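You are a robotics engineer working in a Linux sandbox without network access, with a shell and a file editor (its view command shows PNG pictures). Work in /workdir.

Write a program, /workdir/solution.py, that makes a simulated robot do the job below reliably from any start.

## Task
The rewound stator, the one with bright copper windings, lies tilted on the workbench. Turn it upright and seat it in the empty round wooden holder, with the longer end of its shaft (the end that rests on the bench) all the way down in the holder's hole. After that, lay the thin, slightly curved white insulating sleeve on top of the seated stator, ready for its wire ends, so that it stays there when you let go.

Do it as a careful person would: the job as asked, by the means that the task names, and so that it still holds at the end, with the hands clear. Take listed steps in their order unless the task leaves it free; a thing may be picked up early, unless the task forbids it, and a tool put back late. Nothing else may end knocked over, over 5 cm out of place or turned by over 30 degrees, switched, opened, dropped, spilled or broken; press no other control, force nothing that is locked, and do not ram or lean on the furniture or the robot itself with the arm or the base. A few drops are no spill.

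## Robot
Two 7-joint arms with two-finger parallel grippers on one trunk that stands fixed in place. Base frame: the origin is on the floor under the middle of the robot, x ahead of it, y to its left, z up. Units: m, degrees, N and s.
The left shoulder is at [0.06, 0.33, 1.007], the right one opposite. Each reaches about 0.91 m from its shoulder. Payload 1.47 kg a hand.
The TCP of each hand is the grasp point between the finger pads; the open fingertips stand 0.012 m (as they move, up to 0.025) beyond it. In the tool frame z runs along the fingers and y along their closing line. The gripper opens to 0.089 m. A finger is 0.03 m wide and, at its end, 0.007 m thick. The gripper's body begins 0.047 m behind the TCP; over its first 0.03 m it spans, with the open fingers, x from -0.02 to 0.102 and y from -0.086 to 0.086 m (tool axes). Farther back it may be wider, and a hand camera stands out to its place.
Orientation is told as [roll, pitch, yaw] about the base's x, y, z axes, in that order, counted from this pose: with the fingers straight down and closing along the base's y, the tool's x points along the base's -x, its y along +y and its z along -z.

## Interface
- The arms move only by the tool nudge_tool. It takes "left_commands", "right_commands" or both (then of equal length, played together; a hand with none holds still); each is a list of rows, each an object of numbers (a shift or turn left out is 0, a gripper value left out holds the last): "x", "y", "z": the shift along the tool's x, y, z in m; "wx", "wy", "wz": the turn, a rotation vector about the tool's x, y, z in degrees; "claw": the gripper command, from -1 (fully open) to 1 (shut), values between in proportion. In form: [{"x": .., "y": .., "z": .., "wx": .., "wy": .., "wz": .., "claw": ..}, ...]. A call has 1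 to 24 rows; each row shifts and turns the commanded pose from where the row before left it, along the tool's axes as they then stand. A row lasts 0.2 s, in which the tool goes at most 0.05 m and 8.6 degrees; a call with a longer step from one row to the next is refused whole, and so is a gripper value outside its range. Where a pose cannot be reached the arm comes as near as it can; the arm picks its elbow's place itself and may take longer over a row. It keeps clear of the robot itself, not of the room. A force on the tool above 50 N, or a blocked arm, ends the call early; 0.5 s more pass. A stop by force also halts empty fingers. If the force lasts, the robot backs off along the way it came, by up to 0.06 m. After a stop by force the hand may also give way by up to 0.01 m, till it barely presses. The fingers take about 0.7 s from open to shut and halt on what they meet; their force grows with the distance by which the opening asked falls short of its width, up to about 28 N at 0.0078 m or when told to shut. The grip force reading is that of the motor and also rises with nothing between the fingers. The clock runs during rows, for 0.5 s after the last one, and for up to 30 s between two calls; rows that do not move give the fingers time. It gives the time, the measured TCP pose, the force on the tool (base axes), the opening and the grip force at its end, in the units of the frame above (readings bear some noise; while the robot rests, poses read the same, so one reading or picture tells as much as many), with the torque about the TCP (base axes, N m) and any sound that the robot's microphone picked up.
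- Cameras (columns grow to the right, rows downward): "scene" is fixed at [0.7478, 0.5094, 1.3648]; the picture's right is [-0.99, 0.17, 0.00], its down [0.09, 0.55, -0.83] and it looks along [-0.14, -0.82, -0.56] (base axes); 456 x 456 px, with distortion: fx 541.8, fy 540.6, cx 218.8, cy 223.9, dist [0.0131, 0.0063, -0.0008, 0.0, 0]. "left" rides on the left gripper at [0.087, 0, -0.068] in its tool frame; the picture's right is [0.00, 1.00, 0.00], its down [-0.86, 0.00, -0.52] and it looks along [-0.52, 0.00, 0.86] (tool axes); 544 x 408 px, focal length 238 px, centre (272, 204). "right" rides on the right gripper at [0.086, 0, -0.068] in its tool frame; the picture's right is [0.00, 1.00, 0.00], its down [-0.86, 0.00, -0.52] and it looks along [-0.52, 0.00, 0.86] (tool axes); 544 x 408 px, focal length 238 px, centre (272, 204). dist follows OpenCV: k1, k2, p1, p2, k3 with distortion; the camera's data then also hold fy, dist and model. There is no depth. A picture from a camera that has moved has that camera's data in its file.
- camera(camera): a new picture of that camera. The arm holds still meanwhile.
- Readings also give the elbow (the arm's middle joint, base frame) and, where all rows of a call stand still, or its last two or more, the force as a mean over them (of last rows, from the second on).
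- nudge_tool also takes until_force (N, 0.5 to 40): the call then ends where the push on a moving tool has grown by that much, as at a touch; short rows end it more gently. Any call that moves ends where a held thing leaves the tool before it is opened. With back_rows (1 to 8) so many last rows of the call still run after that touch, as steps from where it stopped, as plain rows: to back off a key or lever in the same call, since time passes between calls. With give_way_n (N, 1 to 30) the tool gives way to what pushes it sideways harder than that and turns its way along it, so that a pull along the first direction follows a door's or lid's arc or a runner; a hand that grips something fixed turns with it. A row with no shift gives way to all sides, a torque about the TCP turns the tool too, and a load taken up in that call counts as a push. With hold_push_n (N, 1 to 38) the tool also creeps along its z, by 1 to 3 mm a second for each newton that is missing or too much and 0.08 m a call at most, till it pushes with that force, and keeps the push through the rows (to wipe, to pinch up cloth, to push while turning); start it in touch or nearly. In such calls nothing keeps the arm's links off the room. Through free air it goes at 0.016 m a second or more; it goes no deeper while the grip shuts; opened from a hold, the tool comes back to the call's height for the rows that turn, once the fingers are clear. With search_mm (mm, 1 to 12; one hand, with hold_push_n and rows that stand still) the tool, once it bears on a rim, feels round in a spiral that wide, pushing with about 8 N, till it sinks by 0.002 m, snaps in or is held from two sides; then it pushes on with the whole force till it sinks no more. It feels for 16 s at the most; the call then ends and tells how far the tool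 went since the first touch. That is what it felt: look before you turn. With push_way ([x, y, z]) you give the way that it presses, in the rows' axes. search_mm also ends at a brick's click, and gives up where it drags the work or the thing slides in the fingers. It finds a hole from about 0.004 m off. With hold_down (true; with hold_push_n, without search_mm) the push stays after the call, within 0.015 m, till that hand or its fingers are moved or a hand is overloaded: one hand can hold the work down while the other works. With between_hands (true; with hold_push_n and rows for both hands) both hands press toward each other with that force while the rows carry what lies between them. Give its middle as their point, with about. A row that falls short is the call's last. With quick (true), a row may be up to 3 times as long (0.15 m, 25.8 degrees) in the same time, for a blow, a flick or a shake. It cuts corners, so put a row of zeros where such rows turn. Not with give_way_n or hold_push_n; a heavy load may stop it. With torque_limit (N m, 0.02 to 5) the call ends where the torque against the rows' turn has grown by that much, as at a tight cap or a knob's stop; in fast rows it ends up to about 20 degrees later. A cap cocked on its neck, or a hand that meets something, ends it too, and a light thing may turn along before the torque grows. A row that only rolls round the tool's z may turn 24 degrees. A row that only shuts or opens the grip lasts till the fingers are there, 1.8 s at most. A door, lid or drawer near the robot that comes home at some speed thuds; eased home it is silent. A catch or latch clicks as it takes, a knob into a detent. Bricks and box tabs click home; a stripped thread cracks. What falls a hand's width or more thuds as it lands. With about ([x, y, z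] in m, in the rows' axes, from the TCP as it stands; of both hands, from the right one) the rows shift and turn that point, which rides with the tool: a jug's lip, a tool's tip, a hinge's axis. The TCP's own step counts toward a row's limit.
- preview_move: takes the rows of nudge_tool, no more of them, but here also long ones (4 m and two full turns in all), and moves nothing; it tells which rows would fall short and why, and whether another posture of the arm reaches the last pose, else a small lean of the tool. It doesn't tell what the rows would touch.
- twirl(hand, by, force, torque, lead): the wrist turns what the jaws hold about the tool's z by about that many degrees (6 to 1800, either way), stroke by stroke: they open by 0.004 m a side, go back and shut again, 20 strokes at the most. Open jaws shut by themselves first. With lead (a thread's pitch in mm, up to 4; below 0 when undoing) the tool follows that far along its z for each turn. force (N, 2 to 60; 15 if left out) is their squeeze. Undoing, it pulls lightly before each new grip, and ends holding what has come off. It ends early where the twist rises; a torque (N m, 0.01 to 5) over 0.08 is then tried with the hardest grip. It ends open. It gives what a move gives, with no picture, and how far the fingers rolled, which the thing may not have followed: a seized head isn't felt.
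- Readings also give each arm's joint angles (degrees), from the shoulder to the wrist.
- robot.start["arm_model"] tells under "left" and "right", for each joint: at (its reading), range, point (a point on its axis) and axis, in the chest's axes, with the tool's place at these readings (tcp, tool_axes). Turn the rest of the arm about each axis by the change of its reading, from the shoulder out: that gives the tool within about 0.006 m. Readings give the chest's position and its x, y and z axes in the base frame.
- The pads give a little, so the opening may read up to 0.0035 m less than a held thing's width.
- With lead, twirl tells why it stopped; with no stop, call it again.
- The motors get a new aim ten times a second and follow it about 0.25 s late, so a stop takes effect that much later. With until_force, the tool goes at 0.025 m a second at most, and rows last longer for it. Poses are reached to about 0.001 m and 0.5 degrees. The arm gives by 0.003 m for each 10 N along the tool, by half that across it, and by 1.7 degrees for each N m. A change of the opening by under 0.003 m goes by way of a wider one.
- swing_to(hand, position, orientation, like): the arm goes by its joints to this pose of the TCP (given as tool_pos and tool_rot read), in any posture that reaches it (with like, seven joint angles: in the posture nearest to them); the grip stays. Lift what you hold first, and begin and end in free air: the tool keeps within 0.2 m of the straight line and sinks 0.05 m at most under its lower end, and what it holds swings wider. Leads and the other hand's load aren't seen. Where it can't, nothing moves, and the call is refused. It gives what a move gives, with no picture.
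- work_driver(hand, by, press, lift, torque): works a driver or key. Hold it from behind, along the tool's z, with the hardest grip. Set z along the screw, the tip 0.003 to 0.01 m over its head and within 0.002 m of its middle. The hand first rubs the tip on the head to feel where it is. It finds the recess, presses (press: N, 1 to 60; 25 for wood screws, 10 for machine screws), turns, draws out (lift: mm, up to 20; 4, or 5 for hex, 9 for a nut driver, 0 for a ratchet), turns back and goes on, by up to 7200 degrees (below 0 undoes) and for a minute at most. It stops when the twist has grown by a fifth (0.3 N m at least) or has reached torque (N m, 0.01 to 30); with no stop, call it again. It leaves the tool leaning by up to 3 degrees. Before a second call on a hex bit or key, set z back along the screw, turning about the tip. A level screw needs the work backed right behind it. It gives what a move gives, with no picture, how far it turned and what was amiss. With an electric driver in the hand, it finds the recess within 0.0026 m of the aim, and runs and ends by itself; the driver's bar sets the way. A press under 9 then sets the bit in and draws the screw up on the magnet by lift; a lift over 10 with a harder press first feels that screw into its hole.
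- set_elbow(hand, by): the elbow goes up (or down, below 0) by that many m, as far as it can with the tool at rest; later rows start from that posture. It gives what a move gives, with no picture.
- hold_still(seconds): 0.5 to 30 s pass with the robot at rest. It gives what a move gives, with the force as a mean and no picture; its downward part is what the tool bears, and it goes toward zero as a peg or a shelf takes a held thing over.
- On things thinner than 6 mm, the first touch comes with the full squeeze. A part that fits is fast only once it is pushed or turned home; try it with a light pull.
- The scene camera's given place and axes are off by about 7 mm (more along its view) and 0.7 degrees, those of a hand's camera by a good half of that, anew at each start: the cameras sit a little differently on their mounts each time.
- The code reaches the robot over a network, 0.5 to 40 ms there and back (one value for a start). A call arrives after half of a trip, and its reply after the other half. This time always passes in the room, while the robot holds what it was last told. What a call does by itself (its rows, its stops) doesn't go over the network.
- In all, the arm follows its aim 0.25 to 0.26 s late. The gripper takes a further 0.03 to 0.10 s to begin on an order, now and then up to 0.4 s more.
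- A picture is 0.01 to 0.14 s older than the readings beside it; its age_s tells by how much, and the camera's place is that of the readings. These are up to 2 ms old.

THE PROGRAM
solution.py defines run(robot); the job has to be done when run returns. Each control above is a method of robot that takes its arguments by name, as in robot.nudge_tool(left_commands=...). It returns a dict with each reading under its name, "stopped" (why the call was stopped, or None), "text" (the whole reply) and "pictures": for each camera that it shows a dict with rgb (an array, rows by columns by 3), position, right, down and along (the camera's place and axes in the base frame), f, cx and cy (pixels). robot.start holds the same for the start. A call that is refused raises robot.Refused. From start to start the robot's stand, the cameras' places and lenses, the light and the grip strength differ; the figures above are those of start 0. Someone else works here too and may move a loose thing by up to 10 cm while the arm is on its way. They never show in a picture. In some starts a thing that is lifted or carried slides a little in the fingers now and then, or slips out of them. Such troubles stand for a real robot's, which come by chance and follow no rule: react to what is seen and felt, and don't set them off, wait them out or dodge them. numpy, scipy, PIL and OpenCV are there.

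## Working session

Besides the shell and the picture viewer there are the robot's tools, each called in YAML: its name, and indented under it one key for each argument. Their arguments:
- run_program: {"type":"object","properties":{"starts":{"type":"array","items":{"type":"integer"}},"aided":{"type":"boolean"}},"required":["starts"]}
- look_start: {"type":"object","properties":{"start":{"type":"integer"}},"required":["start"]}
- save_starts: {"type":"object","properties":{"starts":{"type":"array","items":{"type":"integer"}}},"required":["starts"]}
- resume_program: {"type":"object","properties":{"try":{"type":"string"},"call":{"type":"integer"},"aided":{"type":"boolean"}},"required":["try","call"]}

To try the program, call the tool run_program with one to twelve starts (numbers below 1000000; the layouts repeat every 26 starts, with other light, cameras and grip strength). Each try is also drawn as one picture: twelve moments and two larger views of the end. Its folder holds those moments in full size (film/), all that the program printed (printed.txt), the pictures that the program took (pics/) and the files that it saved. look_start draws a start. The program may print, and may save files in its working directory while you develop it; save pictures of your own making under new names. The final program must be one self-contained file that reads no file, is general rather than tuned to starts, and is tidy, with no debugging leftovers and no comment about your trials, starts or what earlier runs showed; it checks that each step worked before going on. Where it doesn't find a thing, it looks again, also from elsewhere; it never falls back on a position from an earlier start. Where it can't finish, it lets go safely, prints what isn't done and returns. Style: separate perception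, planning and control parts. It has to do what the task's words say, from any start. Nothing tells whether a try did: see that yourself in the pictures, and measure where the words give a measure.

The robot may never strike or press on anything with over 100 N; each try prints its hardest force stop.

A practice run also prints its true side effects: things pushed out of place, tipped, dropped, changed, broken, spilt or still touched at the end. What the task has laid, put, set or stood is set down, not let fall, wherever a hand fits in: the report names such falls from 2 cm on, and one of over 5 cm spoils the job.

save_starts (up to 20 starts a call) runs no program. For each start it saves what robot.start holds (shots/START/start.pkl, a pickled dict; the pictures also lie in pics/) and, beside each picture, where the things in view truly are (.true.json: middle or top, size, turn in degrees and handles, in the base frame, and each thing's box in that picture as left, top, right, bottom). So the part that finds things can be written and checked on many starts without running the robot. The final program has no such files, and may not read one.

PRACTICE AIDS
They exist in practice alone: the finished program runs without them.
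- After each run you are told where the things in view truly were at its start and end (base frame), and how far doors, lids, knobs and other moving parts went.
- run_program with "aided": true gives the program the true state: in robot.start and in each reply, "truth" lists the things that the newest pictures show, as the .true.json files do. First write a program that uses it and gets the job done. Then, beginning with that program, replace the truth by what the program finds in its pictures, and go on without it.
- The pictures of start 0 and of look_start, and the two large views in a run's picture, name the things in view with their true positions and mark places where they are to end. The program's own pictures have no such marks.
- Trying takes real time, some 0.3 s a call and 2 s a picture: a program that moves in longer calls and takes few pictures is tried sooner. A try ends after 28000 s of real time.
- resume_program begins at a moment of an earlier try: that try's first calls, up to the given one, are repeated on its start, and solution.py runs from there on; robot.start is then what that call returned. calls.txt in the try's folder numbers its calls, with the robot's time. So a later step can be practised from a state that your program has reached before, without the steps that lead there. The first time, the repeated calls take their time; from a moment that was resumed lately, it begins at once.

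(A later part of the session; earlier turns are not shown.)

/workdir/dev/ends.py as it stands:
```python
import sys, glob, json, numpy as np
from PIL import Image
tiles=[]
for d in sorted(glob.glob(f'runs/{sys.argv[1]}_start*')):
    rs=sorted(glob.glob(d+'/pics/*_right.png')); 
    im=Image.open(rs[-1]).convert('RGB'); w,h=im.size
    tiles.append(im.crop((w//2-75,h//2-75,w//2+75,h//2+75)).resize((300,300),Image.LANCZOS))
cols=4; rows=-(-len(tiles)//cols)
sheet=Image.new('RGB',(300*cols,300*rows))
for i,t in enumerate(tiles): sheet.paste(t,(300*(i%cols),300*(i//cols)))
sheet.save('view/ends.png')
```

View /workdir/runs/053_start145/film.png

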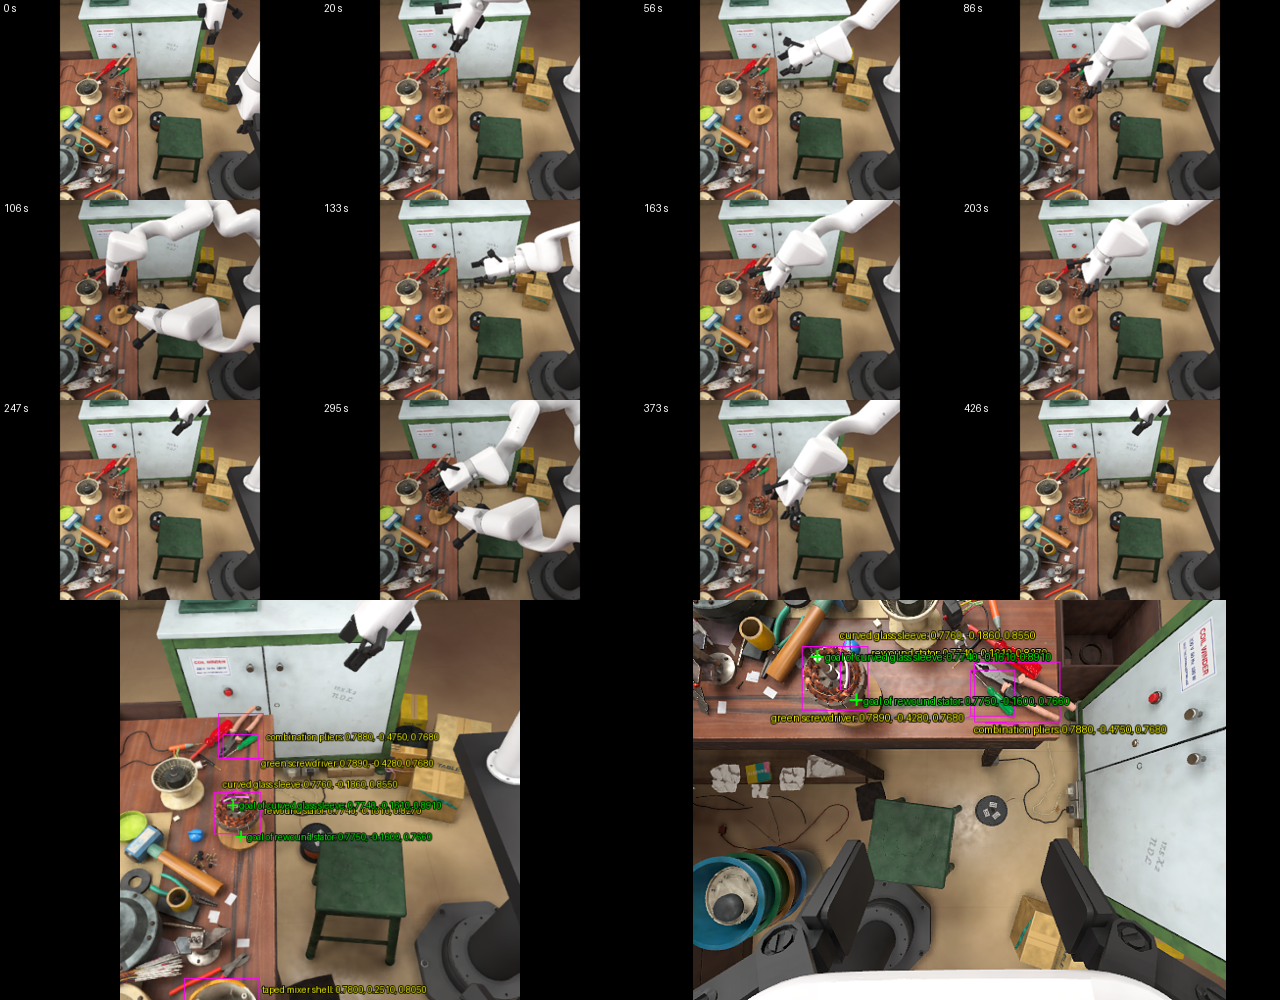

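```bash
cd /workdir; python3 dev/ends.py 053; cp solution.py dev/final_052.py; md5sum solution.py
```

```text
bc37c79f0f8cd4064a0a11dd761f2c01  solution.py
```

View /workdir/view/ends.png

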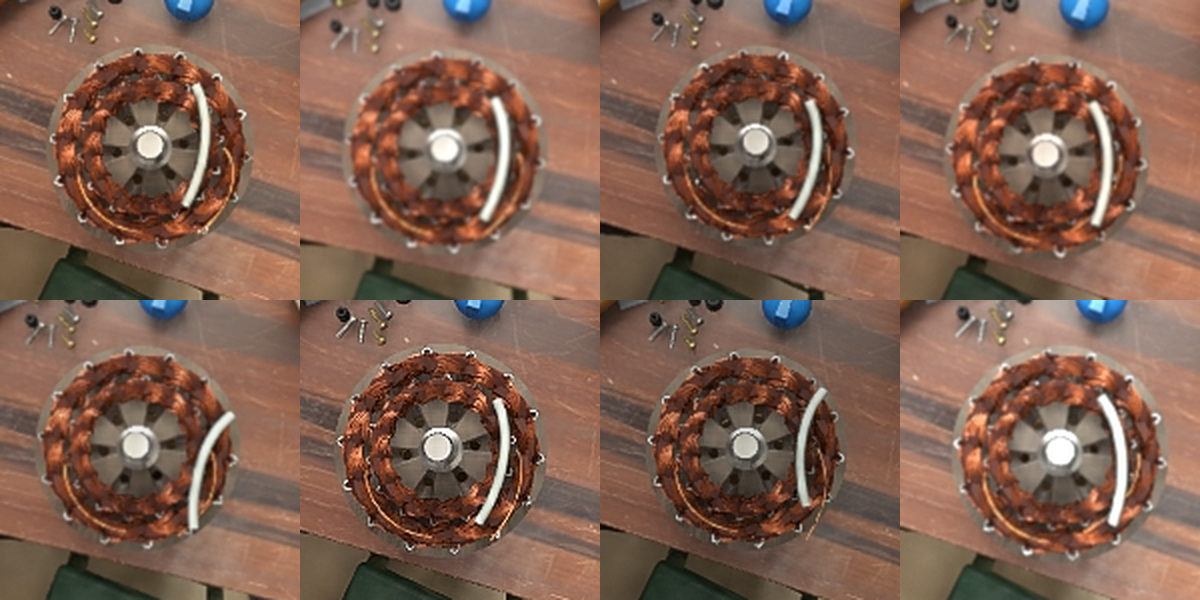

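run_program:
  starts: [2711,31416,57721,161803,299792,602214,777013,918273]

```text
start 2711: the program ran to its end; ended at 270 s after 142 calls; force stops 0; side effects: none; picture: runs/054_start2711/film.png
truly, at the start (base frame, m): rewound stator middle [0.768, -0.234, 0.799], turned 98.0 degrees; right stator holder hole top [0.775, -0.11, 0.766], turned -90.0 degrees; curved glass sleeve middle [0.739, -0.001, 0.762]; slot paper middle [0.762, 0.151, 0.76], turned -2.0 degrees; paper press lever middle [0.806, 0.15, 0.813], turned to -0.0 degrees (shut 0.0, open 31.0)
truly, at the end (base frame, m): rewound stator middle [0.775, -0.11, 0.827], turned 114.0 degrees; right stator holder hole top [0.775, -0.11, 0.766], turned -90.0 degrees; curved glass sleeve middle [0.788, -0.135, 0.855]; taped mixer shell middle [0.78, 0.301, 0.805], turned -90.0 degrees; green screwdriver middle [0.789, -0.378, 0.768], turned 43.0 degrees; combination pliers middle [0.788, -0.425, 0.768], turned -98.0 degrees; combination pliers handle middle [0.801, -0.451, 0.768], turned to -0.0 degrees (shut -1.0, open 28.0)
truly, parts that move: paper press lever turns from 0 (shut) to 31 (open) degrees: -0 at the start, -0 to -0 on the way, -0 at the end; combination pliers handle turns from -1 (shut) to 28 (open) degrees: -0 at the start, -0 to -0 on the way, -0 at the end; red wire stripper handle turns from 10 (shut) to -14 (open) degrees: 0 at the start, 0 to 0 on the way, 0 at the end; grey motor shaft turns from 0 (shut) to 360 (open) degrees: 0.1 at the start, 0.1 to 0.1 on the way, 0.1 at the end; fan stand spindle turns from 0 (shut) to 360 (open) degrees: -0 at the start, -0 to -0 on the way, -0 at the end; speed switch stem turns from 0 (shut) to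 135 (open) degrees: 0 at the start, 0 to 0 on the way, 0 at the end; green long-nose pliers handle turns from 2 (shut) to -22 (open) degrees: -0 at the start, -0 to -0 on the way, -0 at the end
Done: the stator is seated and the sleeve lies on top of it.

start 31416: the program ran to its end; ended at 467 s after 265 calls; force stops 0; side effects: none; picture: runs/054_start31416/film.png
truly, at the start (base frame, m): rewound stator middle [0.718, -0.234, 0.799], turned 98.0 degrees; right stator holder hole top [0.725, -0.11, 0.766], turned -90.0 degrees; curved glass sleeve middle [0.689, -0.001, 0.762]; left stator wire end middle [0.735, -0.257, 0.836]
truly, at the end (base frame, m): rewound stator middle [0.724, -0.111, 0.827], turned 170.0 degrees; right stator holder hole top [0.725, -0.11, 0.766], turned -90.0 degrees; curved glass sleeve middle [0.69, -0.102, 0.855]; taped mixer shell middle [0.73, 0.301, 0.805], turned -90.0 degrees; green screwdriver middle [0.739, -0.378, 0.768], turned 43.0 degrees; combination pliers middle [0.738, -0.425, 0.768], turned -98.0 degrees; combination pliers handle middle [0.751, -0.451, 0.768], turned to -0.0 degrees (shut -1.0, open 28.0); paper press lever middle [0.756, 0.15, 0.813], turned to -0.0 degrees (shut 0.0, open 31.0); red screwdriver middle [0.822, -0.398, 0.773], turned 55.0 degrees; red wire stripper middle [0.759, 0.22, 0.765], turned -142.0 degrees; slot paper middle [0.712, 0.151, 0.76], turned -2.0 degrees
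truly, parts that move: combination pliers handle turns from -1 (shut) to 28 (open) degrees: -0 at the start, -0 to -0 on the way, -0 at the end; paper press lever turns from 0 (shut) to 31 (open) degrees: -0 at the start, -0 to -0 on the way, -0 at the end; red wire stripper handle turns from 10 (shut) to -14 (open) degrees: 0 at the start, 0 to 0 on the way, 0 at the end; grey motor shaft turns from 0 (shut) to 360 (open) degrees: 0.1 at the start, 0.1 to 0.1 on the way, 0.1 at the end; fan stand spindle turns from 0 (shut) to 360 (open) degrees: -0 at the start, -0 to -0 on the way, -0 at the end; speed switch stem turns from 0 (shut) to 135 (open) degrees: 0 at the start, 0 to 0 on the way, 0 at the end
Trouble: the stator slipped out of the fingers.
Trouble: the stator slipped out of the fingers.
Done: the stator is seated and the sleeve lies on top of it.

start 57721: the program ran to its end; ended at 360 s after 198 calls; force stops 0; side effects: none; picture: runs/054_start57721/film.png
truly, at the start (base frame, m): rewound stator middle [0.768, -0.234, 0.799], turned 98.0 degrees; right stator holder hole top [0.775, -0.11, 0.766], turned -90.0 degrees; curved glass sleeve middle [0.739, -0.001, 0.762]; slot paper middle [0.762, 0.151, 0.76], turned -2.0 degrees; paper press lever middle [0.806, 0.15, 0.813], turned to -0.0 degrees (shut 0.0, open 31.0); taped mixer shell middle [0.78, 0.301, 0.805], turned -90.0 degrees; wooden stator holder middle [0.775, -0.11, 0.785], turned -90.0 degrees
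truly, at the end (base frame, m): rewound stator middle [0.776, -0.111, 0.827], turned 99.0 degrees; right stator holder hole top [0.775, -0.11, 0.766], turned -90.0 degrees; curved glass sleeve middle [0.776, -0.143, 0.855]; taped mixer shell middle [0.78, 0.301, 0.805], turned -90.0 degrees; green screwdriver middle [0.789, -0.378, 0.768], turned 43.0 degrees; combination pliers middle [0.788, -0.425, 0.768], turned -98.0 degrees; right stator wire end middle [0.75, -0.091, 0.858]; combination pliers handle middle [0.801, -0.451, 0.768], turned to -0.0 degrees (shut -1.0, open 28.0)
truly, parts that move: paper press lever turns from 0 (shut) to 31 (open) degrees: -0 at the start, -0 to -0 on the way, -0 at the end; combination pliers handle turns from -1 (shut) to 28 (open) degrees: -0 at the start, -0 to -0 on the way, -0 at the end; red wire stripper handle turns from 10 (shut) to -14 (open) degrees: 0 at the start, 0 to 0 on the way, 0 at the end; grey motor shaft turns from 0 (shut) to 360 (open) degrees: 0.1 at the start, 0.1 to 0.1 on the way, 0.1 at the end; fan stand spindle turns from 0 (shut) to 360 (open) degrees: -0 at the start, -0 to -0 on the way, -0 at the end; speed switch stem turns from 0 (shut) to 135 (open) degrees: 0 at the start, 0 to 0 on the way, 0 at the end
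Trouble: the stator slipped out of the fingers.
Done: the stator is seated and the sleeve lies on top of it.

start 161803: the program ran to its end; ended at 269 s after 142 calls; force stops 0; side effects: none; picture: runs/054_start161803/film.png
truly, at the start (base frame, m): rewound stator middle [0.718, -0.234, 0.799], turned 98.0 degrees; right stator holder hole top [0.725, -0.11, 0.766], turned -90.0 degrees; curved glass sleeve middle [0.689, -0.001, 0.762]
truly, at the end (base frame, m): rewound stator middle [0.725, -0.111, 0.827], turned 117.0 degrees; right stator holder hole top [0.725, -0.11, 0.766], turned -90.0 degrees; curved glass sleeve middle [0.735, -0.14, 0.855]; taped mixer shell middle [0.73, 0.301, 0.805], turned -90.0 degrees; green screwdriver middle [0.739, -0.378, 0.768], turned 43.0 degrees; combination pliers middle [0.738, -0.425, 0.768], turned -98.0 degrees; combination pliers handle middle [0.751, -0.451, 0.768], turned to -0.0 degrees (shut -1.0, open 28.0); paper press lever middle [0.756, 0.15, 0.813], turned to -0.0 degrees (shut 0.0, open 31.0); red screwdriver middle [0.822, -0.398, 0.773], turned 55.0 degrees; red wire stripper middle [0.759, 0.22, 0.765], turned -142.0 degrees; slot paper middle [0.712, 0.151, 0.76], turned -2.0 degrees
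truly, parts that move: combination pliers handle turns from -1 (shut) to 28 (open) degrees: -0 at the start, -0 to -0 on the way, -0 at the end; paper press lever turns from 0 (shut) to 31 (open) degrees: -0 at the start, -0 to -0 on the way, -0 at the end; red wire stripper handle turns from 10 (shut) to -14 (open) degrees: 0 at the start, 0 to 0 on the way, 0 at the end; grey motor shaft turns from 0 (shut) to 360 (open) degrees: 0.1 at the start, 0.1 to 0.1 on the way, 0.1 at the end; fan stand spindle turns from 0 (shut) to 360 (open) degrees: -0 at the start, -0 to -0 on the way, -0 at the end; speed switch stem turns from 0 (shut) to 135 (open) degrees: 0 at the start, 0 to 0 on the way, 0 at the end
Done: the stator is seated and the sleeve lies on top of it.

start 299792: the program ran to its end; ended at 271 s after 141 calls; force stops 0; side effects: none; picture: runs/054_start299792/film.png
truly, at the start (base frame, m): rewound stator middle [0.768, -0.284, 0.799], turned 98.0 degrees; right stator holder hole top [0.775, -0.16, 0.766], turned -90.0 degrees; curved glass sleeve middle [0.739, -0.051, 0.762]
truly, at the end (base frame, m): rewound stator middle [0.777, -0.16, 0.827], turned 112.0 degrees; right stator holder hole top [0.775, -0.161, 0.766], turned -90.0 degrees; curved glass sleeve middle [0.776, -0.185, 0.856]; taped mixer shell middle [0.78, 0.251, 0.805], turned -90.0 degrees; green screwdriver middle [0.789, -0.428, 0.768], turned 43.0 degrees; combination pliers middle [0.788, -0.475, 0.768], turned -98.0 degrees
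truly, parts that move: paper press lever turns from 0 (shut) to 31 (open) degrees: -0 at the start, -0 to -0 on the way, -0 at the end; red wire stripper handle turns from 10 (shut) to -14 (open) degrees: 0 at the start, 0 to 0 on the way, 0 at the end; cream motor shaft turns from 0 (shut) to 360 (open) degrees: -0 at the start, -0 to -0 on the way, -0 at the end; grey motor shaft turns from 0 (shut) to 360 (open) degrees: 0.1 at the start, 0.1 to 0.1 on the way, 0.1 at the end; fan stand spindle turns from 0 (shut) to 360 (open) degrees: -0 at the start, -0 to -0 on the way, -0 at the end; combination pliers handle turns from -1 (shut) to 28 (open) degrees: -0 at the start, -0 to -0 on the way, -0 at the end; speed switch stem turns from 0 (shut) to 135 (open) degrees: 0 at the start, 0 to 0 on the way, 0 at the end; green long-nose pliers handle turns from 2 (shut) to -22 (open) degrees: -0 at the start, -0 to -0 on the way, -0 at the end
Done: the stator is seated and the sleeve lies on top of it.

start 602214: the program ran to its end; ended at 268 s after 142 calls; force stops 0; side effects: none; picture: runs/054_start602214/film.png
truly, at the start (base frame, m): rewound stator middle [0.718, -0.234, 0.799], turned 98.0 degrees; right stator holder hole top [0.725, -0.11, 0.766], turned -90.0 degrees; curved glass sleeve middle [0.689, 0.0, 0.762]; green screwdriver middle [0.739, -0.378, 0.768], turned 43.0 degrees; combination pliers middle [0.738, -0.425, 0.768], turned -98.0 degrees; combination pliers handle middle [0.751, -0.45, 0.768], turned to -0.0 degrees (shut -1.0, open 28.0); red screwdriver middle [0.823, -0.398, 0.773], turned 55.0 degrees; black test probe middle [0.822, -0.331, 0.764], turned 137.0 degrees; wooden stator holder middle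 [0.725, -0.11, 0.785], turned -90.0 degrees; white two-pin plug middle [0.845, -0.317, 0.768], turned -160.0 degrees; fan stand spindle middle [0.877, -0.229, 0.844], turned to -0.0 degrees (shut 0.0, open 360.0); small fan stand middle [0.877, -0.229, 0.8], turned -90.0 degrees; rotary speed switch middle [0.898, -0.322, 0.781], turned 34.0 degrees; orange test probe middle [0.888, -0.39, 0.767], turned -168.0 degrees; slot paper middle [0.712, 0.151, 0.76], turned -2.0 degrees
truly, at the end (base frame, m): rewound stator middle [0.725, -0.11, 0.827], turned 116.0 degrees; right stator holder hole top [0.725, -0.11, 0.766], turned -90.0 degrees; curved glass sleeve middle [0.733, -0.133, 0.855]; taped mixer shell middle [0.73, 0.301, 0.805], turned -90.0 degrees; green screwdriver middle [0.739, -0.378, 0.768], turned 43.0 degrees; right stator wire end middle [0.693, -0.097, 0.859]; combination pliers middle [0.738, -0.425, 0.768], turned -98.0 degrees; combination pliers handle middle [0.751, -0.45, 0.768], turned to -0.0 degrees (shut -1.0, open 28.0); paper press lever middle [0.756, 0.15, 0.813], turned to -0.0 degrees (shut 0.0, open 31.0); red screwdriver middle [0.823, -0.398, 0.773], turned 55.0 degrees; red wire stripper middle [0.759, 0.22, 0.765], turned -142.0 degrees; slot paper middle [0.712, 0.151, 0.76], turned -2.0 degrees
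truly, parts that move: combination pliers handle turns from -1 (shut) to 28 (open) degrees: -0 at the start, -0 to -0 on the way, -0 at the end; fan stand spindle turns from 0 (shut) to 360 (open) degrees: -0 at the start, -0 to -0 on the way, -0 at the end; paper press lever turns from 0 (shut) to 31 (open) degrees: -0 at the start, -0 to -0 on the way, -0 at the end; grey motor shaft turns from 0 (shut) to 360 (open) degrees: 0.1 at the start, 0.1 to 0.1 on the way, 0.1 at the end; red wire stripper handle turns from 10 (shut) to -14 (open) degrees: 0 at the start, 0 to 0 on the way, 0 at the end; speed switch stem turns from 0 (shut) to 135 (open) degrees: 0 at the start, 0 to 0 on the way, 0 at the end; green long-nose pliers handle turns from 2 (shut) to -22 (open) degrees: -0 at the start, -0 to -0 on the way, -0 at the end
Done: the stator is seated and the sleeve lies on top of it.

start 777013: the program ran to its end; ended at 270 s after 146 calls; force stops 0; side effects: none; picture: runs/054_start777013/film.png
truly, at the start (base frame, m): rewound stator middle [0.768, -0.284, 0.799], turned 98.0 degrees; right stator holder hole top [0.775, -0.16, 0.766], turned -90.0 degrees; curved glass sleeve middle [0.739, -0.051, 0.762]; slot paper middle [0.762, 0.101, 0.76], turned -2.0 degrees; paper press lever middle [0.806, 0.1, 0.813], turned to -0.0 degrees (shut 0.0, open 31.0); taped mixer shell middle [0.78, 0.251, 0.805], turned -90.0 degrees; slot paper middle [0.791, 0.008, 0.76], turned -122.0 degrees; slot paper press middle [0.841, 0.107, 0.793], turned -90.0 degrees; red wire stripper middle [0.809, 0.17, 0.765], turned -142.0 degrees; slot paper middle [0.822, 0.044, 0.76], turned -102.0 degrees; red wire stripper handle middle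 [0.83, 0.159, 0.764], turned to 0.0 degrees (shut 10.0, open -14.0); slot paper middle [0.826, 0.039, 0.761], turned -102.0 degrees
truly, at the end (base frame, m): rewound stator middle [0.776, -0.161, 0.827], turned 112.0 degrees; right stator holder hole top [0.775, -0.16, 0.766], turned -90.0 degrees; curved glass sleeve middle [0.776, -0.191, 0.855]; taped mixer shell middle [0.78, 0.251, 0.805], turned -90.0 degrees; green screwdriver middle [0.789, -0.428, 0.768], turned 43.0 degrees; combination pliers middle [0.788, -0.475, 0.768], turned -98.0 degrees
truly, parts that move: paper press lever turns from 0 (shut) to 31 (open) degrees: -0 at the start, -0 to -0 on the way, -0 at the end; red wire stripper handle turns from 10 (shut) to -14 (open) degrees: 0 at the start, 0 to 0 on the way, 0 at the end; grey motor shaft turns from 0 (shut) to 360 (open) degrees: 0.1 at the start, 0.1 to 0.1 on the way, 0.1 at the end; cream motor shaft turns from 0 (shut) to 360 (open) degrees: -0 at the start, -0 to -0 on the way, -0 at the end; fan stand spindle turns from 0 (shut) to 360 (open) degrees: -0 at the start, -0 to -0 on the way, -0 at the end; green long-nose pliers handle turns from 2 (shut) to -22 (open) degrees: -0 at the start, -0 to -0 on the way, -0 at the end; combination pliers handle turns from -1 (shut) to 28 (open) degrees: -0 at the start, -0 to -0 on the way, -0 at the end; speed switch stem turns from 0 (shut) to 135 (open) degrees: 0 at the start, 0 to 0 on the way, 0 at the end
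Done: the stator is seated and the sleeve lies on top of it.

start 918273: the program ran to its end; ended at 278 s after 148 calls; force stops 0; side effects: none; picture: runs/054_start918273/film.png
truly, at the start (base frame, m): rewound stator middle [0.718, -0.234, 0.799], turned 98.0 degrees; right stator holder hole top [0.725, -0.11, 0.766], turned -90.0 degrees; curved glass sleeve middle [0.689, -0.001, 0.762]; paper press lever middle [0.756, 0.15, 0.813], turned to -0.0 degrees (shut 0.0, open 31.0); slot paper middle [0.712, 0.151, 0.76], turned -2.0 degrees; taped mixer shell middle [0.73, 0.301, 0.805], turned -90.0 degrees; green screwdriver middle [0.739, -0.378, 0.768], turned 43.0 degrees; rusty screw middle [0.756, 0.116, 0.762], turned -30.0 degrees; slot paper middle [0.741, 0.058, 0.76], turned -122.0 degrees; slot paper press middle [0.791, 0.157, 0.793], turned -90.0 degrees; combination pliers middle [0.738, -0.425, 0.768], turned -98.0 degrees; red wire stripper middle [0.759, 0.22, 0.765], turned -142.0 degrees; slot paper middle [0.772, 0.094, 0.76], turned -102.0 degrees; red wire stripper handle middle [0.78, 0.209, 0.764], turned to 0.0 degrees (shut 10.0, open -14.0); slot paper middle [0.776, 0.089, 0.761], turned -102.0 degrees
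truly, at the end (base frame, m): rewound stator middle [0.726, -0.11, 0.827], turned 116.0 degrees; right stator holder hole top [0.725, -0.11, 0.766], turned -90.0 degrees; curved glass sleeve middle [0.738, -0.136, 0.855]; taped mixer shell middle [0.73, 0.301, 0.805], turned -90.0 degrees; green screwdriver middle [0.739, -0.378, 0.768], turned 43.0 degrees; combination pliers middle [0.738, -0.425, 0.768], turned -98.0 degrees; combination pliers handle middle [0.751, -0.451, 0.768], turned to -0.0 degrees (shut -1.0, open 28.0); paper press lever middle [0.756, 0.15, 0.813], turned to -0.0 degrees (shut 0.0, open 31.0); red screwdriver middle [0.822, -0.398, 0.773], turned 55.0 degrees; red wire stripper middle [0.759, 0.22, 0.765], turned -142.0 degrees; slot paper middle [0.712, 0.151, 0.76], turned -2.0 degrees
truly, parts that move: paper press lever turns from 0 (shut) to 31 (open) degrees: -0 at the start, -0 to -0 on the way, -0 at the end; red wire stripper handle turns from 10 (shut) to -14 (open) degrees: 0 at the start, 0 to 0 on the way, 0 at the end; combination pliers handle turns from -1 (shut) to 28 (open) degrees: -0 at the start, -0 to -0 on the way, -0 at the end; grey motor shaft turns from 0 (shut) to 360 (open) degrees: 0.1 at the start, 0.1 to 0.1 on the way, 0.1 at the end; green long-nose pliers handle turns from 2 (shut) to -22 (open) degrees: -0 at the start, -0 to -0 on the way, -0 at the end; fan stand spindle turns from 0 (shut) to 360 (open) degrees: -0 at the start, -0 to -0 on the way, -0 at the end; speed switch stem turns from 0 (shut) to 135 (open) degrees: 0 at the start, 0 to 0 on the way, 0 at the end
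Done: the stator is seated and the sleeve lies on top of it.
```

```bash
cd /workdir; python3 dev/ends.py 054; ls -d runs/054_start*
```

```text
runs/054_start161803
runs/054_start2711
runs/054_start299792
runs/054_start31416
runs/054_start57721
runs/054_start602214
runs/054_start777013
runs/054_start918273
```

View /workdir/view/ends.png

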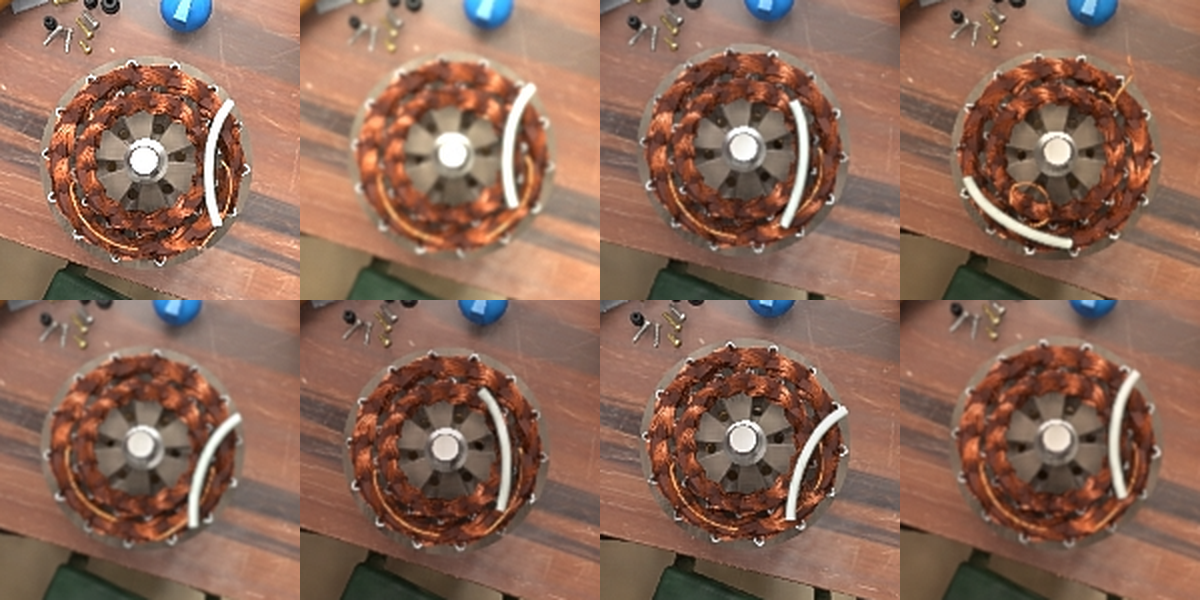

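```bash
cd /workdir; cmp solution.py dev/final_052.py && echo "same file as tested"; grep -n -i -E "debug|note\(|truth|pickle|open\(|\.json|trial|earlier run|start [0-9]" solution.py; grep -n "print(" solution.py; grep -n "^import\|^from\|^# [A-Z][a-z]*:\|^# The job" solution.py; grep -c "" solution.py; grep -h "Trouble\|Not done" runs/05[234]_start*/printed.txt | sort | uniq -c; grep -l "Trouble" runs/05[234]_start*/printed.txt; grep -l "^Done" runs/05[234]_start*/printed.txt | wc -l
```

```text
same file as tested
1659:                print(f"The {hand} hand is not parked: {trouble}.")
1669:            print(f"Trouble: {trouble}.")
1676:        print("Not done: the stator is not seated, and the sleeve is not laid on it.")
1678:        print("Not done: the sleeve is not lying on the seated stator.")
1680:        print("Done: the stator is seated and the sleeve lies on top of it.")
7:from collections import namedtuple
8:from functools import cached_property
9:from itertools import combinations, product
11:import cv2
12:import numpy as np
13:from scipy.integrate import cumulative_trapezoid
14:from scipy.optimize import least_squares
15:from scipy.spatial.transform import Rotation
27:# Geometry: frames and the shapes of the parts
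221:# Perception: from pictures to the places of the bench, holder, stator and sleeve
702:# Planning: postures, viewpoints, grasps and paths
1067:# Control: moving the arms and the fingers
1179:# The job
1681
      5 Trouble: the stator slipped out of the fingers.
runs/053_start145/printed.txt
runs/054_start31416/printed.txt
runs/054_start57721/printed.txt
24
```

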